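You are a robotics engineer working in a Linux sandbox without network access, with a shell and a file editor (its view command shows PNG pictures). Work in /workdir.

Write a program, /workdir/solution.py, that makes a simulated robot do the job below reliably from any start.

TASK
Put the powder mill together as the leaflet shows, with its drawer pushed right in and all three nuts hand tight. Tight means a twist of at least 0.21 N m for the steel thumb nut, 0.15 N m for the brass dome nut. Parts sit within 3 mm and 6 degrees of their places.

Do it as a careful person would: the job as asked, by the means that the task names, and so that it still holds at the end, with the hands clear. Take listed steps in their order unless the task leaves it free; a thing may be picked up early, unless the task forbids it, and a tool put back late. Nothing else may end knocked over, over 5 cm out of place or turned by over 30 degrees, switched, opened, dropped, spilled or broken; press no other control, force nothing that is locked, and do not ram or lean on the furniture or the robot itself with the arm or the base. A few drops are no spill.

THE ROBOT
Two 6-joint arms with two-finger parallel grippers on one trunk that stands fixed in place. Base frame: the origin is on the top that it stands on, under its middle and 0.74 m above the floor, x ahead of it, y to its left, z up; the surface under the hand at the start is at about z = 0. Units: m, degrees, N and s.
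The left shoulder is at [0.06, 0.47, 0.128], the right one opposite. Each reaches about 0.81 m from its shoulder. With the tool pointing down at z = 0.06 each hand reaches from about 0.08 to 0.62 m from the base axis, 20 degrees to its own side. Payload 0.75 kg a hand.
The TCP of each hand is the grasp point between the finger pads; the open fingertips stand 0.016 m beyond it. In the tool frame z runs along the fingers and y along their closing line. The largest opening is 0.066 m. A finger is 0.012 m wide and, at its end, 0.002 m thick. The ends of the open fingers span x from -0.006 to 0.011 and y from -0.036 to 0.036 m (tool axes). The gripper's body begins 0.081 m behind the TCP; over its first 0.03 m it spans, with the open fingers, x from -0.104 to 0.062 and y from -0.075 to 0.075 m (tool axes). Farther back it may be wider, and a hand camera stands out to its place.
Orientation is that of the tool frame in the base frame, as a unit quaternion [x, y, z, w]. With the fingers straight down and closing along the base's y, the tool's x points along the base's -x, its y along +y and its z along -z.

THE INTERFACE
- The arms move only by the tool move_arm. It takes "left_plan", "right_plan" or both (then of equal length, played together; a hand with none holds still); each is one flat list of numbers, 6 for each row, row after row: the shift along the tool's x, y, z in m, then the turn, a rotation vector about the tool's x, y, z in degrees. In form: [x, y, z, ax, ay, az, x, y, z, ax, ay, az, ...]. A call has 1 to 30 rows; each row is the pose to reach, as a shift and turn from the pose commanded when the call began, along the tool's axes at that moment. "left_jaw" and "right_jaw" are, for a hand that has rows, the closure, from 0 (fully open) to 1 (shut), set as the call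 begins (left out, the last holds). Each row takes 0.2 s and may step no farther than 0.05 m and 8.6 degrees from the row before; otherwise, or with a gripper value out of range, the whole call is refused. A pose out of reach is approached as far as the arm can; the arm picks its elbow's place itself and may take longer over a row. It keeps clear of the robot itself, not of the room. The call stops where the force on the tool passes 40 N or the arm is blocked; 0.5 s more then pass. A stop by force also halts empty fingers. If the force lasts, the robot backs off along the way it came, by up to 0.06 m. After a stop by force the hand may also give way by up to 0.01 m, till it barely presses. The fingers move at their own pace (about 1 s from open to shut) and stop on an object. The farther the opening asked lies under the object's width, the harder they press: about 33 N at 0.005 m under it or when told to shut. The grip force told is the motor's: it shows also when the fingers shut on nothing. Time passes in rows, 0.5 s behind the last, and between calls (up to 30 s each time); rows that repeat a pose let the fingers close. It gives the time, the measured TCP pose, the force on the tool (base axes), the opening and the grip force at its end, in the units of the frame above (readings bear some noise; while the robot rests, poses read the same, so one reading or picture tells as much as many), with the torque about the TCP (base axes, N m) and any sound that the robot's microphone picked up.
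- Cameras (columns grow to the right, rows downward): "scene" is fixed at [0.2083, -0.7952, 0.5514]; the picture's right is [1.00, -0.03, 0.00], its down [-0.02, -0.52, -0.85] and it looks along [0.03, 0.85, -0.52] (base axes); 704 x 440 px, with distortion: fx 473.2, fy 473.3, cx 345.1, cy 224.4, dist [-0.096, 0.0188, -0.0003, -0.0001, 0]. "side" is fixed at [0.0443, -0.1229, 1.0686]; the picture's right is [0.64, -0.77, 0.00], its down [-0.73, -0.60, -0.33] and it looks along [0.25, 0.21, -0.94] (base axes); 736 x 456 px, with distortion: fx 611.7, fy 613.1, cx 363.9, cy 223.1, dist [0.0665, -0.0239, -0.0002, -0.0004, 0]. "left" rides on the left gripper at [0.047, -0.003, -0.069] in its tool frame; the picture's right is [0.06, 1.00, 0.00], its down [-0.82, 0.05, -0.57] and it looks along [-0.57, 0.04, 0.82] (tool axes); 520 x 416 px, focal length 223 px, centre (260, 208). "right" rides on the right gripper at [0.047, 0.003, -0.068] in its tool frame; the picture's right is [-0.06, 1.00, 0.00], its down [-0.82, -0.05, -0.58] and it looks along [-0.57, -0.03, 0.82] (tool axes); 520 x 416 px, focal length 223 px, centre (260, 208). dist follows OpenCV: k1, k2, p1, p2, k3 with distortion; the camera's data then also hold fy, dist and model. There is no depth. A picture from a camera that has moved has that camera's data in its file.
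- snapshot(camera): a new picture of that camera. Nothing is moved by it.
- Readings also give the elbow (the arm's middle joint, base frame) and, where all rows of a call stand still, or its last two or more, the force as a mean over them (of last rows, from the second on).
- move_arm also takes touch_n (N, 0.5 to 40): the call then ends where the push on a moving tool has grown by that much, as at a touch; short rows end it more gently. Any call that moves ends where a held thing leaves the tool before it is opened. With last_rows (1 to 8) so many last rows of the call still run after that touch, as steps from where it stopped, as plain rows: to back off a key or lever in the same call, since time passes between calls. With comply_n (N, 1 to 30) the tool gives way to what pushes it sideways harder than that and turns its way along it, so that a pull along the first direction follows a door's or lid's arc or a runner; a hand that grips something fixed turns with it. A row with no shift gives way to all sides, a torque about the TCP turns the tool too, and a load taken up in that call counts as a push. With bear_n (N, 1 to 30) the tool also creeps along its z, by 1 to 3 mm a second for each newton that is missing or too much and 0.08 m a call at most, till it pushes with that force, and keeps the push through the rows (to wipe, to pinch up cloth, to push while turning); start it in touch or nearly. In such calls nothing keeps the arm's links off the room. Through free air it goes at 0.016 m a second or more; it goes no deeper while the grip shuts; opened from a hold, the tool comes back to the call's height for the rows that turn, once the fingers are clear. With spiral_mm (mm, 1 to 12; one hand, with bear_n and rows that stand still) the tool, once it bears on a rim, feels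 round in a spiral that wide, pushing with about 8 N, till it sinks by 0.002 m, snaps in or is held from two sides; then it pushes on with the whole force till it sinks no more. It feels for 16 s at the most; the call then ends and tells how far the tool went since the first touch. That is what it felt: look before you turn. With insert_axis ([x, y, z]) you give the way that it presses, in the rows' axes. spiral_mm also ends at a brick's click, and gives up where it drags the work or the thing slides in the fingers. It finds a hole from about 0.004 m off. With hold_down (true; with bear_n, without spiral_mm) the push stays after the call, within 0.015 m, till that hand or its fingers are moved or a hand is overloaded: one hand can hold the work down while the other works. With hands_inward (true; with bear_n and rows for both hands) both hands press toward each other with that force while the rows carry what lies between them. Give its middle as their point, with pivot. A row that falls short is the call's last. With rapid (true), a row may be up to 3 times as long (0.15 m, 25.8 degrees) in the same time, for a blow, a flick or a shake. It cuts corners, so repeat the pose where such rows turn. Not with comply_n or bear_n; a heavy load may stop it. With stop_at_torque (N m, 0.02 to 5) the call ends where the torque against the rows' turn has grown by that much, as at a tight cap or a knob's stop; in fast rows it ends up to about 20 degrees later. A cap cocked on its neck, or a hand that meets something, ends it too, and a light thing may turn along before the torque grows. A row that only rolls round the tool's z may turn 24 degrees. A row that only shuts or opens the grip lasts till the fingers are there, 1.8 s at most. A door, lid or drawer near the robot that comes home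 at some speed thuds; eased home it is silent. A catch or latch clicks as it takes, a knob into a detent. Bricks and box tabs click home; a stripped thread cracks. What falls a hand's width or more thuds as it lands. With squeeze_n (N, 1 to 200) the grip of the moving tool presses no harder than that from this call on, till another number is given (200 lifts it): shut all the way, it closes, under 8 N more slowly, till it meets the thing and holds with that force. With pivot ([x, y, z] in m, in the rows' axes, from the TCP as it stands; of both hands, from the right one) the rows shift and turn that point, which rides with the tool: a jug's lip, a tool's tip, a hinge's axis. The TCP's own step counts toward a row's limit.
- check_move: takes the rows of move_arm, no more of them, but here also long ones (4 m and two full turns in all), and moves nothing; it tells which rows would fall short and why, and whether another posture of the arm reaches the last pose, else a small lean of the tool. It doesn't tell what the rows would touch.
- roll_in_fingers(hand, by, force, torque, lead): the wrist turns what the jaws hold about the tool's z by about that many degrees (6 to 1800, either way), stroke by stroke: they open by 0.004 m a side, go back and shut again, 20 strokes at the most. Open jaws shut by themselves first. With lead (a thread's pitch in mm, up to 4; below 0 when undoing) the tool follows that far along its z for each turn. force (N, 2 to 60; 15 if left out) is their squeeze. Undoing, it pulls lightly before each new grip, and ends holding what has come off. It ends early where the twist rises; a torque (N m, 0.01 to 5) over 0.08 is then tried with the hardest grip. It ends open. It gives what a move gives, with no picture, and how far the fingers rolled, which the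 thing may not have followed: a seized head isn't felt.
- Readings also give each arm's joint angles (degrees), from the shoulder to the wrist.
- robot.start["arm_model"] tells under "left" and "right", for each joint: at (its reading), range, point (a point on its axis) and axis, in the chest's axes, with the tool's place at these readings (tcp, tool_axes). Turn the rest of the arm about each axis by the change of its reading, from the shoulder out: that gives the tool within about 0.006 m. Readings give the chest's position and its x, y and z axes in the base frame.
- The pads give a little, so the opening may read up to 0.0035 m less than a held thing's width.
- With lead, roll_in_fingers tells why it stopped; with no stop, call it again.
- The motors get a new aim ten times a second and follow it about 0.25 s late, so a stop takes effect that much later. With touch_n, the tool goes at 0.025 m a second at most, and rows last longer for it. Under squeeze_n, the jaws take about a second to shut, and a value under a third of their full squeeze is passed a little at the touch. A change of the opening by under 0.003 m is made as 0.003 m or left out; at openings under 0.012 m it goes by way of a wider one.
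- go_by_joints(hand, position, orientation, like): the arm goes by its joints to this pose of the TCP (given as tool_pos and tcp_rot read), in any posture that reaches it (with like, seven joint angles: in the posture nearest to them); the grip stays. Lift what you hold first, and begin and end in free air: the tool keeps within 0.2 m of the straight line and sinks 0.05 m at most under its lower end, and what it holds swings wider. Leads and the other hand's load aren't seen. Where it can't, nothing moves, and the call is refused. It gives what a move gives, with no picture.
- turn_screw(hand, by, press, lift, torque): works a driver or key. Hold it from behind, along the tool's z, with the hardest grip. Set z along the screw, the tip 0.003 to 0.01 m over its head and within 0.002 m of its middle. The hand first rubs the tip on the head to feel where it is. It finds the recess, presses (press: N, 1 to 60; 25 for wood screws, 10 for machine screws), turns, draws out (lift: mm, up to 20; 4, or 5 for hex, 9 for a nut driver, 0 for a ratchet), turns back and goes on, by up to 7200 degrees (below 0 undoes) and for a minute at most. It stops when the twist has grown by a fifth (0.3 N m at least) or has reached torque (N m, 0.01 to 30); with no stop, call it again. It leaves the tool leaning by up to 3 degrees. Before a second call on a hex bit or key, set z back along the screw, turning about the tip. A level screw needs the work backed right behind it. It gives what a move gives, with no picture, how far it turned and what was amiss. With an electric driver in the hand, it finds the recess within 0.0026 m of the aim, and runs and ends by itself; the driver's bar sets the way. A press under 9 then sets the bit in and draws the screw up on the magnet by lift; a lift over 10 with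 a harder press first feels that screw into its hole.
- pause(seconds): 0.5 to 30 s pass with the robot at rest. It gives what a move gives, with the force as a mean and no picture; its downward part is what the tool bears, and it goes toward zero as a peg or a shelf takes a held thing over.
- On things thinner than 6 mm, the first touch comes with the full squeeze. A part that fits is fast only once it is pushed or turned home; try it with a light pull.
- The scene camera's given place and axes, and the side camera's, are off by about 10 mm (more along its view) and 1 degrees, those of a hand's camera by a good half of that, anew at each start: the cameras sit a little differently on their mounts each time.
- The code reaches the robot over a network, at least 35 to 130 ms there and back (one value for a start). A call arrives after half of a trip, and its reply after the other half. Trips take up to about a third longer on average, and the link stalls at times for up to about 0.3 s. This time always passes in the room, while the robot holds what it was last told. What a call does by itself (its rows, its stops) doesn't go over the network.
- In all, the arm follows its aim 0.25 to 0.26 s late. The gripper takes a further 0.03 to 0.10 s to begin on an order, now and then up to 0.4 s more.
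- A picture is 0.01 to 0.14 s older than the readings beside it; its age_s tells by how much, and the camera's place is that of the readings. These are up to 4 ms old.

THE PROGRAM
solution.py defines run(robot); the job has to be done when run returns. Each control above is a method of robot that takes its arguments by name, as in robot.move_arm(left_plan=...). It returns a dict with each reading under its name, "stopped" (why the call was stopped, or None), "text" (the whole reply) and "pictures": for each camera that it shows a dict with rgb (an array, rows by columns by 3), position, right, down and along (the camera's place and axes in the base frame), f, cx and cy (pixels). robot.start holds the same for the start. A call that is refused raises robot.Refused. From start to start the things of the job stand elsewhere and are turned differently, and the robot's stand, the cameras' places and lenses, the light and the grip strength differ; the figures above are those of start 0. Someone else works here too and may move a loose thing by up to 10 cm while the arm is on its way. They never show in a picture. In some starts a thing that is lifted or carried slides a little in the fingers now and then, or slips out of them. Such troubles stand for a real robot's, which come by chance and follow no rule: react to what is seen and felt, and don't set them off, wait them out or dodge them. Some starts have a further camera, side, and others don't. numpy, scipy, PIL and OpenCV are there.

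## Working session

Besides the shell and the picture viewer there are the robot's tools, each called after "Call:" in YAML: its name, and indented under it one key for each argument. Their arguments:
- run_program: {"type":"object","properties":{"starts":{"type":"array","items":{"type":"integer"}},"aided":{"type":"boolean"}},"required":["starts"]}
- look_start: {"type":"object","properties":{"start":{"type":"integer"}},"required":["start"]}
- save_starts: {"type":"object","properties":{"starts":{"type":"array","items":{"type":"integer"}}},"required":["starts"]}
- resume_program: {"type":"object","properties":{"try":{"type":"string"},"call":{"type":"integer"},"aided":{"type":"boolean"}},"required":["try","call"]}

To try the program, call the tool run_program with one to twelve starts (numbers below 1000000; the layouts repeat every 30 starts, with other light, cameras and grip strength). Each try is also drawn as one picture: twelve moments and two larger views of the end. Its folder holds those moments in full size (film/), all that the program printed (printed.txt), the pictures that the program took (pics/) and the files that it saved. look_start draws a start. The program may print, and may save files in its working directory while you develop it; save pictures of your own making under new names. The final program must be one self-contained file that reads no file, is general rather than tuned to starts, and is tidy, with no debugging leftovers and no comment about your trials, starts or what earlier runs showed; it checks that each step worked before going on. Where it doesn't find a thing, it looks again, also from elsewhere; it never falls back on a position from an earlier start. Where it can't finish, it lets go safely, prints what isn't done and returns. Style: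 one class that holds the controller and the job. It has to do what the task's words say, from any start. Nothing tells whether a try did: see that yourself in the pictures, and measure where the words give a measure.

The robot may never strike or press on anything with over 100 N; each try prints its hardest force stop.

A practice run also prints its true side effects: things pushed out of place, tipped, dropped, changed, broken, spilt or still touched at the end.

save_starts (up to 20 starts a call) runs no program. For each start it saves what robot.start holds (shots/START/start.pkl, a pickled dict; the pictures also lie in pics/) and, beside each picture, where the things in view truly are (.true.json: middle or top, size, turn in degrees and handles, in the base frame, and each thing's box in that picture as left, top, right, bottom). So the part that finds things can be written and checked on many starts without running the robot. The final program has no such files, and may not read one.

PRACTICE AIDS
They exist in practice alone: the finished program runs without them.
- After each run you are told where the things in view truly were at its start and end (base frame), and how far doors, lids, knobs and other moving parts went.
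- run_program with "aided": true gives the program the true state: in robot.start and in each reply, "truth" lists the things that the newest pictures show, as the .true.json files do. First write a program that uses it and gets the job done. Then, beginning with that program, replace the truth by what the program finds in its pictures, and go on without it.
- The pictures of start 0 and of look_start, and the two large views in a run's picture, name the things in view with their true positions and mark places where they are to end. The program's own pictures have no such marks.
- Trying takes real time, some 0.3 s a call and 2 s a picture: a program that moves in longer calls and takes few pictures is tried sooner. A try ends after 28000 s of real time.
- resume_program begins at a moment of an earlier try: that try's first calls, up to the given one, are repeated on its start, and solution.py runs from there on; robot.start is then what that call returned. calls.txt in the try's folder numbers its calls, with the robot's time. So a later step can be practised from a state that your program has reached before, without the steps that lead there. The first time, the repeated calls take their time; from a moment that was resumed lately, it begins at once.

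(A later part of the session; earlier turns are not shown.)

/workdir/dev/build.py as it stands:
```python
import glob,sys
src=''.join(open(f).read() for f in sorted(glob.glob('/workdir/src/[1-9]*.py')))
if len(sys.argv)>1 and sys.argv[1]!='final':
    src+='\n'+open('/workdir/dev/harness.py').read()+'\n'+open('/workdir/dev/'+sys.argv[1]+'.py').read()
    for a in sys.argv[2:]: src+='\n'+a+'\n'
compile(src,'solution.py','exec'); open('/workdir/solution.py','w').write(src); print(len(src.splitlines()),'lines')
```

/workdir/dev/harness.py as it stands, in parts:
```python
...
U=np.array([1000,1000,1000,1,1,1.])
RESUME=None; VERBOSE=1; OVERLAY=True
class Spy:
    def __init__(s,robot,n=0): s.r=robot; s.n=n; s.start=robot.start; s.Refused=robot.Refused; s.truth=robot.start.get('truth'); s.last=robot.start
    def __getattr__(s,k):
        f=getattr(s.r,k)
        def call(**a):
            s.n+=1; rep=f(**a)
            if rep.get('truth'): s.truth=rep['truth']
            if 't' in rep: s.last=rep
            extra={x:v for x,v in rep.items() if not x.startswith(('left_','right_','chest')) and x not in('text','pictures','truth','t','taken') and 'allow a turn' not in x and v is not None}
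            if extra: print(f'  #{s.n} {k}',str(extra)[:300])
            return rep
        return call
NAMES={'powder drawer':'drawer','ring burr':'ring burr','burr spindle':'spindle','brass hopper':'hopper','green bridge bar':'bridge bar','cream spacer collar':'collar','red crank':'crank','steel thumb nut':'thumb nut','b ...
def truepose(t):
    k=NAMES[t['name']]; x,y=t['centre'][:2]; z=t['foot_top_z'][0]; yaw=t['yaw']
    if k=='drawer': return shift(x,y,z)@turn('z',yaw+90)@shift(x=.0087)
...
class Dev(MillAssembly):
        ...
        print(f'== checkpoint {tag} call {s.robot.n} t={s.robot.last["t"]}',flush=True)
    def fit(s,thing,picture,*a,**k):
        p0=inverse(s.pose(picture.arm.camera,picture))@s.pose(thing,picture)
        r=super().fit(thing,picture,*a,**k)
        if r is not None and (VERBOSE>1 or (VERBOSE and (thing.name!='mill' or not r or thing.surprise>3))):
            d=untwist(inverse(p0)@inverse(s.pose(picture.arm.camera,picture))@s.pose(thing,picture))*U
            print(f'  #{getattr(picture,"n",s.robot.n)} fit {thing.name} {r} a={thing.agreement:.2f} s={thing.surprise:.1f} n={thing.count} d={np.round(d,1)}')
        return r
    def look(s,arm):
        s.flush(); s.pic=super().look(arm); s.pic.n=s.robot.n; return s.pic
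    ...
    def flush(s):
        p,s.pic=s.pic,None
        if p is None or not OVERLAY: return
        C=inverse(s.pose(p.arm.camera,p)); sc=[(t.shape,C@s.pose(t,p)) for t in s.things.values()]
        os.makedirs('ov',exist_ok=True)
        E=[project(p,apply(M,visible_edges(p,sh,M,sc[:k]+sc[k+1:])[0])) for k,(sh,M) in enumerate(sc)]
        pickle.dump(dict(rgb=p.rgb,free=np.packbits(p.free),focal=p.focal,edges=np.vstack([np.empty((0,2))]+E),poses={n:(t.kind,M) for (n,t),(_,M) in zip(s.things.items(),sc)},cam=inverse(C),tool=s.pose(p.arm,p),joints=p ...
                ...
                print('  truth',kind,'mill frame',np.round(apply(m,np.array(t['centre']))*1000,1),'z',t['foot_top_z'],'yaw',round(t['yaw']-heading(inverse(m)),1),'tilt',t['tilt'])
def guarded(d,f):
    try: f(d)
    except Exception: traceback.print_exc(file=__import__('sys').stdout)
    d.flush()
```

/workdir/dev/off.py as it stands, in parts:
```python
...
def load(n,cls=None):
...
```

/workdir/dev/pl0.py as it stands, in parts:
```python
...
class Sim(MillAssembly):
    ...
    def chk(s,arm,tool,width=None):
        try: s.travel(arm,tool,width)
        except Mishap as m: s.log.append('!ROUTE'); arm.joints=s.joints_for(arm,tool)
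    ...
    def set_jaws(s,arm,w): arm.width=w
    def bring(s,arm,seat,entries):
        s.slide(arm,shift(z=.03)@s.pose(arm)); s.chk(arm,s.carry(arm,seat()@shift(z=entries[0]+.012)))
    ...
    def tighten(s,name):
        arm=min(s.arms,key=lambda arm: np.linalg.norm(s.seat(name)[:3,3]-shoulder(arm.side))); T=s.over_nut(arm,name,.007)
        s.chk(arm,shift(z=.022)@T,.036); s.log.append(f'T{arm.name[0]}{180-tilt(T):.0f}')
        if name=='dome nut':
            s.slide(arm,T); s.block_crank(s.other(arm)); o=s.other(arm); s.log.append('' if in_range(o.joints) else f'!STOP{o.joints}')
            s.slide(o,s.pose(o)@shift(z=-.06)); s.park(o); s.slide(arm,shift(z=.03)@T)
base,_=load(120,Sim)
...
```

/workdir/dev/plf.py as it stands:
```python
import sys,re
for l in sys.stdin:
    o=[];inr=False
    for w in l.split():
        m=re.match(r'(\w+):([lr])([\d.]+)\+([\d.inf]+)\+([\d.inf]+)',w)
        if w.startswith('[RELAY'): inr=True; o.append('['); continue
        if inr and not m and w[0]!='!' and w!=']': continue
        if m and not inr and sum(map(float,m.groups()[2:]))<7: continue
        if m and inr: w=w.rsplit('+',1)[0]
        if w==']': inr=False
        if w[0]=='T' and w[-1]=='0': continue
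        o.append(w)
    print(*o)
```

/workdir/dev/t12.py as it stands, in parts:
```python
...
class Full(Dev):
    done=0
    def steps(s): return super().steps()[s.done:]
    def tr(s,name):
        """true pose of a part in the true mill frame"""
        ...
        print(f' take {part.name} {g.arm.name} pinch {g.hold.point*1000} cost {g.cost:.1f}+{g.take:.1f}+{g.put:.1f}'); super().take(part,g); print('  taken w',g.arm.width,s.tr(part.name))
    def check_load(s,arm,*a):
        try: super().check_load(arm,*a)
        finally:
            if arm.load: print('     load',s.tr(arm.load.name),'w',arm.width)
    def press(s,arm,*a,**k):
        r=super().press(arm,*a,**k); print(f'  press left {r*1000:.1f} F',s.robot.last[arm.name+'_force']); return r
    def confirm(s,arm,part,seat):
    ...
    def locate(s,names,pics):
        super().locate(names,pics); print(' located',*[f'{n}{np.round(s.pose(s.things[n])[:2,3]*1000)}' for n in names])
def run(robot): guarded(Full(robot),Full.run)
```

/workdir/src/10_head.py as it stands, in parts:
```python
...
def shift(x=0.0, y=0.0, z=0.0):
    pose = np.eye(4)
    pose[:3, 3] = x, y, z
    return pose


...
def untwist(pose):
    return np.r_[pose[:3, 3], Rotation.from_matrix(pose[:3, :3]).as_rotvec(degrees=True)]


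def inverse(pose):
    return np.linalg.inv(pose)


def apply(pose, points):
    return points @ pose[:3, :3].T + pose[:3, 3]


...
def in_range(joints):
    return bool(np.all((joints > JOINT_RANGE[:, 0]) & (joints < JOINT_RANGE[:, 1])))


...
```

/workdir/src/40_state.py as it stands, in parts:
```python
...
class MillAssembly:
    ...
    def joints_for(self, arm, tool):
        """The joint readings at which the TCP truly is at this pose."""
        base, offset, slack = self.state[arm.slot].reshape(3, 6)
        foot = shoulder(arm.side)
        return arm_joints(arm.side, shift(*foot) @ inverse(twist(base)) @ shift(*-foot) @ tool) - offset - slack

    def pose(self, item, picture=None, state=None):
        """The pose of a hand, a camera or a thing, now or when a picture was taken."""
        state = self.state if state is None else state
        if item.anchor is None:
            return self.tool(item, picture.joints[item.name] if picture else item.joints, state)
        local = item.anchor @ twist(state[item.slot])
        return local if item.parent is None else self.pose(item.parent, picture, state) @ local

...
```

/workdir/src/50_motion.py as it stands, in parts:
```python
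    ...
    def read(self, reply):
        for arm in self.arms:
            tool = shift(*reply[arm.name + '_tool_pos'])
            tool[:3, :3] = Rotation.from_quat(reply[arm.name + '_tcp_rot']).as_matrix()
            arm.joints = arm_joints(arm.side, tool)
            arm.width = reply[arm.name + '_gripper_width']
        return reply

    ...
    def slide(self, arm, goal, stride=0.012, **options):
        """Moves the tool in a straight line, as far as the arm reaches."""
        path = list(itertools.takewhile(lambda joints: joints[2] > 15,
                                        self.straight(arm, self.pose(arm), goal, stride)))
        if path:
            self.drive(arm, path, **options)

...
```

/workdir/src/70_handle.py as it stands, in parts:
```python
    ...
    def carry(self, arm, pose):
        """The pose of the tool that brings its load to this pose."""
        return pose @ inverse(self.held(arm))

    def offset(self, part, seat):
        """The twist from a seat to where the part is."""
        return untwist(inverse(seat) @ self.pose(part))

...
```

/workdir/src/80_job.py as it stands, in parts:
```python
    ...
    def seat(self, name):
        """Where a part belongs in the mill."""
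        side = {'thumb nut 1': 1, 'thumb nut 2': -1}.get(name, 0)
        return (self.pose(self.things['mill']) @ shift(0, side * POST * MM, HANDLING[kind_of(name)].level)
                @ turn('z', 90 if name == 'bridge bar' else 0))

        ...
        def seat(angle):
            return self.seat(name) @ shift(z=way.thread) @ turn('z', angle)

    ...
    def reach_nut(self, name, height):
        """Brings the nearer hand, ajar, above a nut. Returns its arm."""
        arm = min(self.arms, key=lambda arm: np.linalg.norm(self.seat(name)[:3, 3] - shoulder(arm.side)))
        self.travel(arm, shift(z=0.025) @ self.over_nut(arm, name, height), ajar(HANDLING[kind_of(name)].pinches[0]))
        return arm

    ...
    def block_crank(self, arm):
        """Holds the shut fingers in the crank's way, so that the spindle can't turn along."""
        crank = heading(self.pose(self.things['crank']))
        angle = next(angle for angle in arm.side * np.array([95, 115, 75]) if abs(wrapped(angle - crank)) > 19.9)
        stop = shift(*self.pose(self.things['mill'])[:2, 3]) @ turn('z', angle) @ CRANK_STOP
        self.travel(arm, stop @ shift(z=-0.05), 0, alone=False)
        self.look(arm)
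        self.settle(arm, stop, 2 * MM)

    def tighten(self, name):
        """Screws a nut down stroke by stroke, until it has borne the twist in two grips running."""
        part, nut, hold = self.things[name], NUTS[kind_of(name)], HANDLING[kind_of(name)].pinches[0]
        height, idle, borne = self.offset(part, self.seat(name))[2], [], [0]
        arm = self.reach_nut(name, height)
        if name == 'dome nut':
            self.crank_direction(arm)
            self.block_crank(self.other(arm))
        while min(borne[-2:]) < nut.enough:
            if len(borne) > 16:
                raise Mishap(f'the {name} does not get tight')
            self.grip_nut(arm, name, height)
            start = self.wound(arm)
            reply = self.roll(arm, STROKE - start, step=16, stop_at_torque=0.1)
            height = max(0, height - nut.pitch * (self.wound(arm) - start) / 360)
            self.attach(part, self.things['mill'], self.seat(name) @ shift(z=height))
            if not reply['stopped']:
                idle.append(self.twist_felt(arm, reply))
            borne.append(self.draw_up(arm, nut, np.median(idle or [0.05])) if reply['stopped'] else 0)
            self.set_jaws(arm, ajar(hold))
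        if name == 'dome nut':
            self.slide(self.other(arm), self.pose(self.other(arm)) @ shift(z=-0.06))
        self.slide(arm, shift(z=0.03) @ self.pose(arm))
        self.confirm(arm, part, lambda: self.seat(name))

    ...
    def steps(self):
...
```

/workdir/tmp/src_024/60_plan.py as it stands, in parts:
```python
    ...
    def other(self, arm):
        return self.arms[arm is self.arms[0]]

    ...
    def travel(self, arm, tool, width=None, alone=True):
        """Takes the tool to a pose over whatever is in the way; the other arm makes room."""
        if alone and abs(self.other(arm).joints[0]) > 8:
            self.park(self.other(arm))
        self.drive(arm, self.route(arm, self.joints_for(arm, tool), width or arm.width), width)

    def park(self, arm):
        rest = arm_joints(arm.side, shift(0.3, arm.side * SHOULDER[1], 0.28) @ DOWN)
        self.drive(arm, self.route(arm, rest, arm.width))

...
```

```bash
cd /workdir; python - <<'EOF'
def sub(f,a,b):
    s=open(f).read(); assert s.count(a)==1,(f,a,s.count(a)); open(f,'w').write(s.replace(a,b))
def between(f,a,b,new):
    s=open(f).read(); i=s.index(a); j=s.index(b,i) if b else len(s); open(f,'w').write(s[:i]+new+s[j:])
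f='src/80_job.py'
sub(f,"self.travel(arm, stop @ shift(z=-0.05), 0, alone=False)\n        self.look(arm)\n","self.travel(arm, stop @ shift(z=-0.1), 0, alone=False)\n        self.look(arm)\n")
sub(f,"self.pose(self.other(arm)) @ shift(z=-0.06))","self.pose(self.other(arm)) @ shift(z=-0.1))")
f='dev/harness.py'
between(f,'class Spy:','NAMES=','''class Spy:
    def __init__(s,robot,n=0): s.r=robot; s.n=n; s.start=robot.start; s.Refused=robot.Refused; s.truth=robot.start.get('truth'); s.last=robot.start; s.wall={}; s.seen={}
    def __getattr__(s,k):
        f=getattr(s.r,k)
        def call(**a):
            s.n+=1
            if s.n>MAXCALLS: raise SystemExit('too many calls')
            t0=time.time(); rep=f(**a); w=s.wall.setdefault(k,[0,0]); w[0]+=1; w[1]+=time.time()-t0
            if rep.get('truth'): s.truth=rep['truth']
            if 't' in rep: s.last=rep
            extra={x:v for x,v in rep.items() if not x.startswith(('left_','right_','chest','stopped in','stops so far')) and x not in('text','pictures','truth','t','taken') and 'allow a turn' not in x and v is not None}
            if extra: print(f'  #{s.n} {k}',str(extra)[:200])
            return rep
        return call
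''')
sub(f,"RESUME=None; VERBOSE=1; OVERLAY=True","RESUME=None; VERBOSE=1; OVERLAY=True; MAXCALLS=1100; UNTIL=99; import sys")
between(f,'    def fit(s,thing','    def look(s,arm)','''    def fit(s,thing,picture,moved):
        r=super().fit(thing,picture,moved); s.fits.append(r.agreement); return r
    fits=[]
    def find(s,thing,picture,*a,**k):
        p0=inverse(s.pose(picture.arm.camera,picture))@s.pose(thing,picture); s.fits=[]
        r=super().find(thing,picture,*a,**k)
        d=untwist(inverse(p0)@inverse(s.pose(picture.arm.camera,picture))@s.pose(thing,picture))*U
        if max(s.fits)>-1 and (thing.name!='mill' or not r or np.abs(d).max()>2):
            print(f'  #{getattr(picture,"n",s.robot.n)} fit {thing.name} {r} a={np.round(s.fits,2)} d={np.round(d,1)}')
        return r
''')
between(f,'def guarded',None,'''def guarded(d,f):
    out=sys.stdout; sys.stdout=open('log.txt','w',buffering=1); t0=time.time(); c0=time.process_time()
    try: f(d)
    except (Exception,SystemExit): traceback.print_exc(file=sys.stdout); print('!! crashed',traceback.format_exc().splitlines()[-1])
    d.flush(); print('!! calls',d.robot.n,'steps',getattr(d,'done',0),f'wall {time.time()-t0:.0f} cpu {time.process_time()-c0:.0f}',{k:(v[0],round(v[1])) for k,v in d.robot.wall.items()})
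    sys.stdout.close(); sys.stdout=out
    print(*[l[3:130] for l in open('log.txt').read().splitlines() if l.startswith('!!')][-7:],sep='\\n')
''')
f='dev/t12.py'
sub(f,"return super().steps()[s.done:]","return [(t,s.logged(t,f)) for t,f in super().steps()[s.done:UNTIL]]\n    def logged(s,t,f):\n        def g():\n            try: f()\n            except (Mishap,s.robot.Refused) as m: print(f'!! #{s.robot.n} {t}: {m}'); raise\n        return g")
sub(f,"        super().locate(names,pics); print(' located',*[f'{n}{np.round(s.pose(s.things[n])[:2,3]*1000)}' for n in names])",
"""        r=super().locate(names,pics); print(' located',*[f'{n}{np.round(s.pose(s.things[n])[:2,3]*1000)}' for n in names if n not in r],'missing',r); return r
    def settle(s,arm,goal,*a,**k):
        n=s.robot.n; super().settle(arm,goal,*a,**k); p=a[1] if len(a)>1 else k.get('point',np.zeros(3))
        print(f'    settle {s.robot.n-n} err',np.round((apply(s.pose(arm),p)-apply(goal,p))*1000,1),'rot %.1f elbow %.0f'%(np.linalg.norm(untwist(inverse(goal)@s.pose(arm))[3:]),arm.joints[2]))
    def crank_direction(s,arm):
        r=super().crank_direction(arm); print(f'  CRANK {r:.1f}',s.tr('crank')); return r
    def let_go(s,arm):
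        print('  let go',arm.load.name,'w',arm.width); return super().let_go(arm)""")
sub(f,"""r=super().press(arm,*a,**k); print(f'  press left {r*1000:.1f} F',s.robot.last[arm.name+'_force']); return r""",
"""r=super().press(arm,*a,**k); print(f'  press left {r*1000:.1f} F',s.robot.last[arm.name+'_force'],'off',np.round(s.offset(arm.load,a[0])*U,1)); return r""")
f='dev/pl0.py'
between(f,"    def bring(s","    def check_load",'''    def bring(s,arm,seat,entries): s.chk(arm,s.carry(arm,shift(z=entries[0]+.012)@seat()))
    def press(s,arm,seat,*a,**k): arm.joints=s.joints_for(arm,s.carry(arm,seat)); return 0
    def point_crank(s): s.reach_nut('dome nut',0)
''')
sub(f,"s.slide(arm,T); s.block_crank(s.other(arm))","s.block_crank(s.other(arm))")
sub(f,"s.slide(o,s.pose(o)@shift(z=-.06)); s.park(o); s.slide(arm,shift(z=.03)@T)","s.slide(o,s.pose(o)@shift(z=-.1)); s.log.append('' if in_range(o.joints) else f'!BACK{o.joints}'); s.slide(arm,shift(z=.03)@T)")
EOF
cd dev; (timeout 560 python pl0.py 0 > ../tmp/p0.txt 2>&1 &  timeout 560 python pl0.py 1 > ../tmp/p1.txt 2>&1; wait); cat ../tmp/p0.txt ../tmp/p1.txt | python plf.py | cut -c1-250
```

```text
0 br:r1.0+1.2+4.9 [ cr:l6.0+1.2 ] 22s
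2 [ br:r0.0+0.9 ] [ co:r0.0+0.7 ] [ dr:l0.0+1.0 ] [ cr:r6.0+4.1 ] 24s
4 [ th1:l0.0+2.3 ] 20s
6 [ co:r0.0+0.9 ] [ ri:l0.0+0.9 ] 23s
8 th1:r1.5+4.7+2.5 21s
10 [ br:r0.5+1.2 ] [ th1:r0.0+1.4 ] dr:r1.1+4.4+2.5 [ ri:l0.5+1.0 ] [ cr:r5.0+2.2 ] 27s
12 [ ho:l0.0+0.8 ] [ dr:l0.0+0.7 ] [ ri:l0.5+1.5 ] th1:r1.5+4.7+2.5 27s
14 [ br:r0.0+0.9 ] [ ri:l0.0+0.7 ] 21s
16 [ cr:r0.0+1.2 ] th1:r1.5+4.7+2.5 Tl1 23s
18 [ th1:r5.0+4.6 ] [ cr:l0.0+0.8 ] [ ri:l0.0+1.0 ] ho:r1.5+1.3+4.4 26s
20 [ co:r0.0+0.7 ] [ cr:r5.5+2.1 ] 23s
22 [ ri:l0.0+0.7 ] dr:l1.1+4.4+2.5 20s
24 [ co:r0.0+0.8 ] ho:r2.5+4.0+2.6 19s
26 [ ri:l0.0+1.3 ] th1:r1.5+4.7+2.4 [ cr:r5.0+1.3 ] 17s
28 [ th1:r0.0+0.7 ] dr:r1.5+3.1+3.9 cr:r1.0+4.5+2.5 15s
1 [ cr:l0.0+1.0 ] Tr1 19s
3 [ ri:l0.0+0.7 ] [ dr:l0.0+1.1 ] dr:r1.5+3.9+3.9 21s
5 [ co:r0.0+2.3 ] [ ri:l0.5+1.1 ] 22s
7 [ co:r0.0+4.2 ] 21s
9 [ th1:l0.0+0.7 ] dr:r1.5+3.9+3.9 20s
11 dr:r1.5+3.9+3.9 co:r1.0+4.3+2.4 19s
13 [ cr:l0.0+1.1 ] dr:l1.5+2.6+3.9 ri:l0.5+1.0+8.2 19s
15 cr:r1.0+8.6+2.1 17s
17 [ cr:r0.0+1.3 ] 18s
19 dr:r1.5+2.6+3.9 19s
21 Tr1 18s
23 dr:r1.1+4.5+2.5 [ br:l9.0+2.8 !ROUTE ] 23s
25 17s
27 [ ri:r0.0+0.7 ] [ th1:r0.0+4.2 ] cr:r0.5+4.2+3.2 Tl1 24s
29 [ ri:r0.0+0.8 ] co:r1.5+5.8+3.5 21s
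```

```bash
cd /workdir/dev; python build.py t12 "MAXCALLS=900"
```

```text
1879 lines
```

Call:
run_program:
  starts: [30,31,32,33,34,35,36,37]
  aided: true

```text
start 30: the program ran to its end; ended at 418 s after 271 calls; force stops 0; side effects: none; picture: runs/025_start30/film.png
truly, at the start (base frame, m): powder drawer middle [0.161, 0.164, 0.017], turned -67.0 degrees; ring burr middle [0.215, 0.397, 0.011], turned -87.0 degrees; burr spindle middle [0.369, 0.305, 0.078], turned -87.0 degrees; brass hopper middle [0.49, 0.28, 0.027], turned 84.0 degrees; green bridge bar middle [0.398, -0.161, 0.006], turned -102.0 degrees; cream spacer collar middle [0.322, -0.353, 0.009], turned -107.0 degrees; red crank middle [0.315, 0.138, 0.022], turned -165.0 degrees; steel thumb nut middle [0.305, -0.085, 0.007], turned 132.0 degrees; steel thumb nut middle [0.228, -0.226, 0.007], turned -22.0 degrees; brass dome nut middle [0.351, -0.272, 0.011], turned 101.0 degrees; mill leaflet middle [0.573, -0.001, 0.133], turned -89.0 degrees; red spring clip middle [0.25, 0.469, 0.016], turned -80.0 degrees; red spring clip middle [0.345, 0.474, 0.016], turned -92.0 degrees
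truly, at the end (base frame, m): powder drawer middle [0.326, 0.026, 0.025], turned -87.0 degrees; ring burr middle [0.215, 0.397, 0.011], turned -87.0 degrees; burr spindle middle [0.369, 0.305, 0.078], turned -87.0 degrees; brass hopper middle [0.49, 0.28, 0.027], turned 84.0 degrees; green bridge bar middle [0.398, -0.161, 0.006], turned -102.0 degrees; cream spacer collar middle [0.322, -0.353, 0.009], turned -107.0 degrees; red crank middle [0.315, 0.138, 0.022], turned -165.0 degrees; steel thumb nut middle [0.305, -0.085, 0.007], turned 132.0 degrees; steel thumb nut middle [0.228, -0.226, 0.007], turned -22.0 degrees; brass dome nut middle [0.351, -0.272, 0.011], turned 101.0 degrees; red spring clip middle [0.25, 0.469, 0.016], turned -80.0 degrees; red spring clip middle [0.345, 0.474, 0.016], turned -92.0 degrees; pale mould half middle [0.301, 0.561, 0.023], turned 8.0 degrees
#140 put in the ring burr: the left arm fell short: out of reach
#172 put in the ring burr: the left arm fell short: out of reach
#204 put in the ring burr: the left arm fell short: out of reach
#235 put in the ring burr: the left arm fell short: out of reach
#267 put in the ring burr: the left arm fell short: out of reach
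calls 271 steps 4 wall 716 cpu 123 {'go_by_joints': (12, 10), 'snapshot': (85, 64), 'move_arm': (174, 431)}

start 31: the program ran to its end; ended at 1130 s after 891 calls; force stops 3, the hardest at 46 N; side effects: none; picture: runs/025_start31/film.png
truly, at the start (base frame, m): powder drawer middle [0.23, 0.203, 0.017], turned -166.0 degrees; ring burr middle [0.147, 0.329, 0.011], turned -178.0 degrees; burr spindle middle [0.391, 0.265, 0.078], turned -94.0 degrees; brass hopper middle [0.403, 0.132, 0.027], turned -104.0 degrees; green bridge bar middle [0.408, -0.153, 0.006], turned 67.0 degrees; cream spacer collar middle [0.439, -0.301, 0.009], turned -155.0 degrees; red crank middle [0.157, 0.042, 0.022], turned -139.0 degrees; steel thumb nut middle [0.164, -0.071, 0.007], turned 82.0 degrees; steel thumb nut middle [0.248, -0.172, 0.007], turned -59.0 degrees; brass dome nut middle [0.472, -0.151, 0.011], turned -82.0 degrees; mill leaflet middle [0.61, -0.105, 0.133], turned -94.0 degrees; red spring clip middle [0.293, 0.442, 0.016], turned -87.0 degrees; red spring clip middle [0.388, 0.436, 0.016], turned -99.0 degrees; pale mould half middle [0.355, 0.528, 0.023], turned 1.0 degrees
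truly, at the end (base frame, m): powder drawer middle [0.315, -0.006, 0.025], turned -93.0 degrees; ring burr middle [0.332, -0.007, 0.073], turned 176.0 degrees; burr spindle middle [0.333, -0.007, 0.132], turned -169.0 degrees; brass hopper middle [0.332, -0.007, 0.097], turned -16.0 degrees; green bridge bar middle [0.333, -0.007, 0.136], turned -94.0 degrees; cream spacer collar middle [0.335, -0.006, 0.151], turned -125.0 degrees; red crank middle [0.351, 0.03, 0.192], turned 72.0 degrees; steel thumb nut middle [0.336, 0.045, 0.149], turned 83.0 degrees; steel thumb nut middle [0.329, -0.058, 0.149], turned 147.0 degrees; brass dome nut middle [0.341, -0.006, 0.207], turned -165.0 degrees; red spring clip middle [0.293, 0.442, 0.016], turned -87.0 degrees; pale mould half middle [0.355, 0.528, 0.023], turned 1.0 degrees; red spring clip middle [0.388, 0.436, 0.016], turned -99.0 degrees; mill leaflet middle [0.61, -0.105, 0.133], turned -94.0 degrees; mould leaflet middle [0.619, 0.686, 0.133], turned -94.0 degrees
#367 put in the bridge bar: the bridge bar does not go down
#852 turn the crank to its place: the crank is not seen
#865 turn the crank to its place: the right arm fell short: stopped in row 3 (right hand): the force on the tool passed its lim
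#876 turn the crank to its place: the right arm fell short: stopped in row 6 (right hand): the force on the tool passed its lim
#885 turn the crank to its place: the right arm fell short: stopped in row 10 (right hand): the force on the tool passed its li
#888 turn the crank to its place: the right arm has no free way
calls 891 steps 16 wall 1941 cpu 112 {'go_by_joints': (22, 42), 'snapshot': (202, 134), 'move_arm': (667, 1572)}

start 32: the program ran to its end; ended at 1131 s after 793 calls; force stops 0; side effects: none; picture: runs/025_start32/film.png
truly, at the start (base frame, m): powder drawer middle [0.134, -0.027, 0.017], turned -61.0 degrees; ring burr middle [0.322, 0.042, 0.011], turned -147.0 degrees; burr spindle middle [0.346, 0.176, 0.078], turned -86.0 degrees; brass hopper middle [0.44, 0.283, 0.027], turned -1.0 degrees; green bridge bar middle [0.207, -0.223, 0.006], turned -48.0 degrees; cream spacer collar middle [0.15, -0.13, 0.009], turned -96.0 degrees; red crank middle [0.415, -0.107, 0.022], turned -105.0 degrees; steel thumb nut middle [0.287, -0.193, 0.007], turned 0.0 degrees; steel thumb nut middle [0.323, -0.239, 0.007], turned 173.0 degrees; brass dome nut middle [0.4, -0.298, 0.011], turned 16.0 degrees; mould leaflet middle [0.511, 0.625, 0.133], turned -86.0 degrees; pale mould half middle [0.273, 0.432, 0.023], turned 9.0 degrees; red spring clip middle [0.318, 0.345, 0.016], turned -91.0 degrees; red spring clip middle [0.224, 0.338, 0.016], turned -79.0 degrees; mill leaflet middle [0.603, -0.105, 0.133], turned -87.0 degrees; dark mould half middle [0.245, 0.781, 0.023], turned 0.0 degrees
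truly, at the end (base frame, m): powder drawer middle [0.311, -0.101, 0.025], turned -86.0 degrees; ring burr middle [0.328, -0.101, 0.073], turned -159.0 degrees; burr spindle middle [0.328, -0.101, 0.12], turned 28.0 degrees; brass hopper middle [0.329, -0.101, 0.097], turned 143.0 degrees; green bridge bar middle [0.328, -0.101, 0.136], turned -86.0 degrees; cream spacer collar middle [0.328, -0.101, 0.151], turned -140.0 degrees; red crank middle [0.296, -0.121, 0.182], turned -147.0 degrees; steel thumb nut middle [0.332, -0.153, 0.149], turned 64.0 degrees; steel thumb nut middle [0.324, -0.049, 0.149], turned -154.0 degrees; brass dome nut middle [0.328, -0.101, 0.189], turned -47.0 degrees; pale mould half middle [0.273, 0.432, 0.023], turned 9.0 degrees; red spring clip middle [0.318, 0.345, 0.016], turned -91.0 degrees; red spring clip middle [0.224, 0.338, 0.016], turned -79.0 degrees; mould leaflet middle [0.511, 0.625, 0.133], turned -86.0 degrees; dark mould half middle [0.245, 0.781, 0.023], turned 0.0 degrees
calls 793 steps 18 wall 2102 cpu 87 {'go_by_joints': (10, 18), 'snapshot': (167, 125), 'move_arm': (616, 1795)}

start 33: the program ran to its end; ended at 1125 s after 819 calls; force stops 0; side effects: none; picture: runs/025_start33/film.png
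truly, at the start (base frame, m): powder drawer middle [0.261, 0.203, 0.017], turned 86.0 degrees; ring burr middle [0.134, 0.069, 0.011], turned 157.0 degrees; burr spindle middle [0.387, 0.267, 0.078], turned -103.0 degrees; brass hopper middle [0.391, 0.17, 0.027], turned 1.0 degrees; green bridge bar middle [0.108, -0.282, 0.006], turned -171.0 degrees; cream spacer collar middle [0.134, -0.062, 0.009], turned -133.0 degrees; red crank middle [0.304, -0.135, 0.022], turned 88.0 degrees; steel thumb nut middle [0.207, -0.112, 0.007], turned 10.0 degrees; steel thumb nut middle [0.242, -0.207, 0.007], turned -23.0 degrees; brass dome nut middle [0.119, -0.195, 0.011], turned 35.0 degrees; mill leaflet middle [0.559, -0.055, 0.133], turned -103.0 degrees
truly, at the end (base frame, m): powder drawer middle [0.27, 0.012, 0.025], turned -103.0 degrees; ring burr middle [0.287, 0.007, 0.073], turned 142.0 degrees; burr spindle middle [0.287, 0.008, 0.12], turned 12.0 degrees; brass hopper middle [0.288, 0.007, 0.097], turned 92.0 degrees; green bridge bar middle [0.287, 0.008, 0.136], turned 78.0 degrees; cream spacer collar middle [0.287, 0.008, 0.151], turned -168.0 degrees; red crank middle [0.25, -0.004, 0.182], turned -163.0 degrees; steel thumb nut middle [0.275, -0.043, 0.149], turned -118.0 degrees; steel thumb nut middle [0.298, 0.058, 0.149], turned 175.0 degrees; brass dome nut middle [0.286, 0.007, 0.189], turned 80.0 degrees; red spring clip middle [0.318, 0.457, 0.016], turned -96.0 degrees; pale mould half middle [0.392, 0.532, 0.023], turned -8.0 degrees; red spring clip middle [0.41, 0.436, 0.016], turned -108.0 degrees
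#636 put in the dome nut: the dome nut slipped out of the fingers
calls 819 steps 18 wall 2136 cpu 95 {'go_by_joints': (14, 26), 'snapshot': (172, 117), 'move_arm': (633, 1815)}

start 34: the program ran to its end; ended at 921 s after 691 calls; force stops 0; side effects: mill crank is still touched; picture: runs/025_start34/film.png
truly, at the start (base frame, m): powder drawer middle [0.207, 0.162, 0.017], turned 30.0 degrees; ring burr middle [0.438, 0.362, 0.011], turned -87.0 degrees; burr spindle middle [0.391, 0.262, 0.078], turned -95.0 degrees; brass hopper middle [0.393, 0.131, 0.027], turned 73.0 degrees; green bridge bar middle [0.153, -0.18, 0.006], turned 99.0 degrees; cream spacer collar middle [0.447, -0.114, 0.009], turned 175.0 degrees; red crank middle [0.255, -0.206, 0.022], turned 80.0 degrees; steel thumb nut middle [0.201, -0.002, 0.007], turned 141.0 degrees; steel thumb nut middle [0.364, -0.128, 0.007], turned 104.0 degrees; brass dome nut middle [0.35, -0.184, 0.011], turned -71.0 degrees; mill leaflet middle [0.614, -0.01, 0.133], turned -95.0 degrees; red spring clip middle [0.297, 0.442, 0.016], turned -88.0 degrees; red spring clip middle [0.392, 0.433, 0.016], turned -100.0 degrees
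truly, at the end (base frame, m): powder drawer middle [0.309, -0.005, 0.025], turned -95.0 degrees; ring burr middle [0.326, -0.008, 0.073], turned 179.0 degrees; burr spindle middle [0.326, -0.007, 0.12], turned -124.0 degrees; brass hopper middle [0.327, -0.009, 0.097], turned -179.0 degrees; green bridge bar middle [0.326, -0.007, 0.136], turned 85.0 degrees; cream spacer collar middle [0.326, -0.007, 0.151], turned 155.0 degrees; red crank middle [0.326, 0.03, 0.261], turned 85.0 degrees; steel thumb nut middle [0.33, 0.044, 0.149], turned 71.0 degrees; steel thumb nut middle [0.321, -0.059, 0.149], turned 129.0 degrees; brass dome nut middle [0.35, -0.184, 0.011], turned -71.0 degrees; red spring clip middle [0.297, 0.442, 0.016], turned -88.0 degrees; pale mould half middle [0.361, 0.526, 0.023], turned 0.0 degrees; red spring clip middle [0.392, 0.433, 0.016], turned -100.0 degrees; mill leaflet middle [0.614, -0.01, 0.133], turned -95.0 degrees
#561 put in the crank: the crank is not where it was
#667 put in the crank: the crank does not go down
calls 691 steps 13 wall 1509 cpu 107 {'go_by_joints': (24, 38), 'snapshot': (171, 123), 'move_arm': (496, 1157)}

start 35: the program ran to its end; ended at 460 s after 351 calls; force stops 2, the hardest at 40 N; side effects: none; picture: runs/025_start35/film.png
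truly, at the start (base frame, m): powder drawer middle [0.222, 0.017, 0.017], turned -168.0 degrees; ring burr middle [0.368, 0.226, 0.011], turned 62.0 degrees; burr spindle middle [0.356, 0.143, 0.078], turned -83.0 degrees; brass hopper middle [0.409, -0.019, 0.027], turned -49.0 degrees; green bridge bar middle [0.497, -0.446, 0.006], turned -99.0 degrees; cream spacer collar middle [0.225, -0.126, 0.009], turned 116.0 degrees; red crank middle [0.451, -0.286, 0.022], turned 57.0 degrees; steel thumb nut middle [0.294, -0.311, 0.007], turned -167.0 degrees; steel thumb nut middle [0.235, -0.253, 0.007], turned 85.0 degrees; brass dome nut middle [0.405, -0.38, 0.011], turned -109.0 degrees; pale mould half middle [0.27, 0.394, 0.023], turned 12.0 degrees; mould leaflet middle [0.5, 0.599, 0.133], turned -83.0 degrees; red spring clip middle [0.32, 0.31, 0.016], turned -88.0 degrees; red spring clip middle [0.226, 0.298, 0.016], turned -76.0 degrees; dark mould half middle [0.226, 0.742, 0.023], turned 3.0 degrees
truly, at the end (base frame, m): powder drawer middle [0.333, -0.137, 0.025], turned -83.0 degrees; ring burr middle [0.349, -0.134, 0.073], turned 127.0 degrees; burr spindle middle [0.341, -0.125, 0.122], turned 152.0 degrees; brass hopper middle [0.409, -0.019, 0.027], turned -49.0 degrees; green bridge bar middle [0.497, -0.446, 0.006], turned -99.0 degrees; cream spacer collar middle [0.135, -0.04, 0.009], turned -169.0 degrees; red crank middle [0.451, -0.286, 0.022], turned 57.0 degrees; steel thumb nut middle [0.294, -0.311, 0.007], turned -167.0 degrees; steel thumb nut middle [0.235, -0.253, 0.007], turned 85.0 degrees; brass dome nut middle [0.405, -0.38, 0.011], turned -109.0 degrees; pale mould half middle [0.27, 0.394, 0.023], turned 12.0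 degrees; red spring clip middle [0.32, 0.31, 0.016], turned -88.0 degrees; red spring clip middle [0.226, 0.298, 0.016], turned -76.0 degrees; mould leaflet middle [0.5, 0.599, 0.133], turned -83.0 degrees; mill leaflet middle [0.616, -0.124, 0.133], turned -82.0 degrees; dark mould half middle [0.226, 0.742, 0.023], turned 3.0 degrees
#284 put in the spindle: the left arm fell short: stopped in row 2 (left hand): the force on the tool passed its limit at 40 N 
#320 put in the spindle: the spindle is not where it was
#349 put in the spindle: the spindle is not where it was
calls 351 steps 5 wall 808 cpu 91 {'go_by_joints': (10, 10), 'snapshot': (99, 80), 'move_arm': (242, 547)}

start 36: the program ran to its end; ended at 475 s after 379 calls; force stops 0; side effects: none; picture: runs/025_start36/film.png
truly, at the start (base frame, m): powder drawer middle [0.175, 0.016, 0.017], turned 149.0 degrees; ring burr middle [0.253, 0.278, 0.011], turned 131.0 degrees; burr spindle middle [0.339, 0.18, 0.078], turned -89.0 degrees; brass hopper middle [0.379, 0.06, 0.027], turned -54.0 degrees; green bridge bar middle [0.097, -0.258, 0.006], turned 78.0 degrees; cream spacer collar middle [0.158, -0.124, 0.009], turned -73.0 degrees; red crank middle [0.344, -0.205, 0.022], turned 170.0 degrees; steel thumb nut middle [0.195, -0.273, 0.007], turned 152.0 degrees; steel thumb nut middle [0.435, -0.223, 0.007], turned -156.0 degrees; brass dome nut middle [0.341, -0.383, 0.011], turned 138.0 degrees; mould leaflet middle [0.528, 0.619, 0.133], turned -89.0 degrees; pale mould half middle [0.279, 0.439, 0.023], turned 6.0 degrees; red spring clip middle [0.32, 0.35, 0.016], turned -94.0 degrees; red spring clip middle [0.225, 0.348, 0.016], turned -82.0 degrees; mill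 leaflet middle [0.583, -0.09, 0.133], turned -89.0 degrees; dark mould half middle [0.271, 0.789, 0.023], turned -3.0 degrees
truly, at the end (base frame, m): powder drawer middle [0.288, -0.097, 0.025], turned -89.0 degrees; ring burr middle [0.305, -0.095, 0.073], turned -75.0 degrees; burr spindle middle [0.34, 0.274, 0.009], turned 100.0 degrees; brass hopper middle [0.379, 0.06, 0.027], turned -54.0 degrees; green bridge bar middle [0.097, -0.258, 0.006], turned 78.0 degrees; cream spacer collar middle [0.094, -0.085, 0.009], turned -75.0 degrees; red crank middle [0.344, -0.205, 0.022], turned 170.0 degrees; steel thumb nut middle [0.195, -0.273, 0.007], turned 152.0 degrees; steel thumb nut middle [0.435, -0.223, 0.007], turned -156.0 degrees; brass dome nut middle [0.341, -0.383, 0.011], turned 138.0 degrees; red spring clip middle [0.318, 0.35, 0.016], turned -94.0 degrees; red spring clip middle [0.225, 0.348, 0.016], turned -82.0 degrees; pale mould half middle [0.279, 0.439, 0.023], turned 6.0 degrees; mill leaflet middle [0.583, -0.09, 0.133], turned -89.0 degrees
#31 start the drawer: the collar is not where it was
#286 put in the spindle: the spindle does not go down
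#355 put in the spindle: the spindle is not where it was
calls 379 steps 5 wall 870 cpu 103 {'go_by_joints': (14, 12), 'snapshot': (113, 82), 'move_arm': (252, 596)}

start 37: the program ran to its end; ended at 174 s after 151 calls; force stops 0; side effects: mill collar is still touched; picture: runs/025_start37/film.png
truly, at the start (base frame, m): powder drawer middle [0.291, 0.186, 0.017], turned -162.0 degrees; ring burr middle [0.343, 0.382, 0.011], turned 89.0 degrees; burr spindle middle [0.381, 0.307, 0.078], turned -94.0 degrees; brass hopper middle [0.429, 0.204, 0.027], turned 50.0 degrees; green bridge bar middle [0.235, -0.1, 0.006], turned -84.0 degrees; cream spacer collar middle [0.2, 0.013, 0.009], turned 113.0 degrees; red crank middle [0.099, -0.205, 0.022], turned -22.0 degrees; steel thumb nut middle [0.115, -0.006, 0.007], turned -37.0 degrees; steel thumb nut middle [0.322, -0.188, 0.007], turned 30.0 degrees; brass dome nut middle [0.34, -0.255, 0.011], turned 96.0 degrees; mill leaflet middle [0.593, -0.013, 0.133], turned -94.0 degrees; red spring clip middle [0.377, 0.478, 0.016], turned -99.0 degrees; red spring clip middle [0.283, 0.484, 0.016], turned -87.0 degrees
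truly, at the end (base frame, m): powder drawer middle [0.291, 0.186, 0.017], turned -162.0 degrees; ring burr middle [0.343, 0.382, 0.011], turned 89.0 degrees; burr spindle middle [0.381, 0.307, 0.078], turned -94.0 degrees; brass hopper middle [0.429, 0.204, 0.027], turned 50.0 degrees; green bridge bar middle [0.235, -0.1, 0.006], turned -84.0 degrees; cream spacer collar middle [0.14, -0.066, 0.286], turned 20.0 degrees; red crank middle [0.099, -0.205, 0.022], turned -22.0 degrees; steel thumb nut middle [0.115, -0.006, 0.007], turned -37.0 degrees; steel thumb nut middle [0.322, -0.188, 0.007], turned 30.0 degrees; brass dome nut middle [0.34, -0.255, 0.011], turned 96.0 degrees; red spring clip middle [0.283, 0.484, 0.016], turned -87.0 degrees; red spring clip middle [0.377, 0.478, 0.016], turned -99.0 degrees; pale mould half middle [0.345, 0.57, 0.023], turned 1.0 degrees
#115 start the drawer: the collar does not go down
calls 151 steps 2 wall 411 cpu 50 {'go_by_joints': (20, 33), 'snapshot': (56, 46), 'move_arm': (75, 203)}
```

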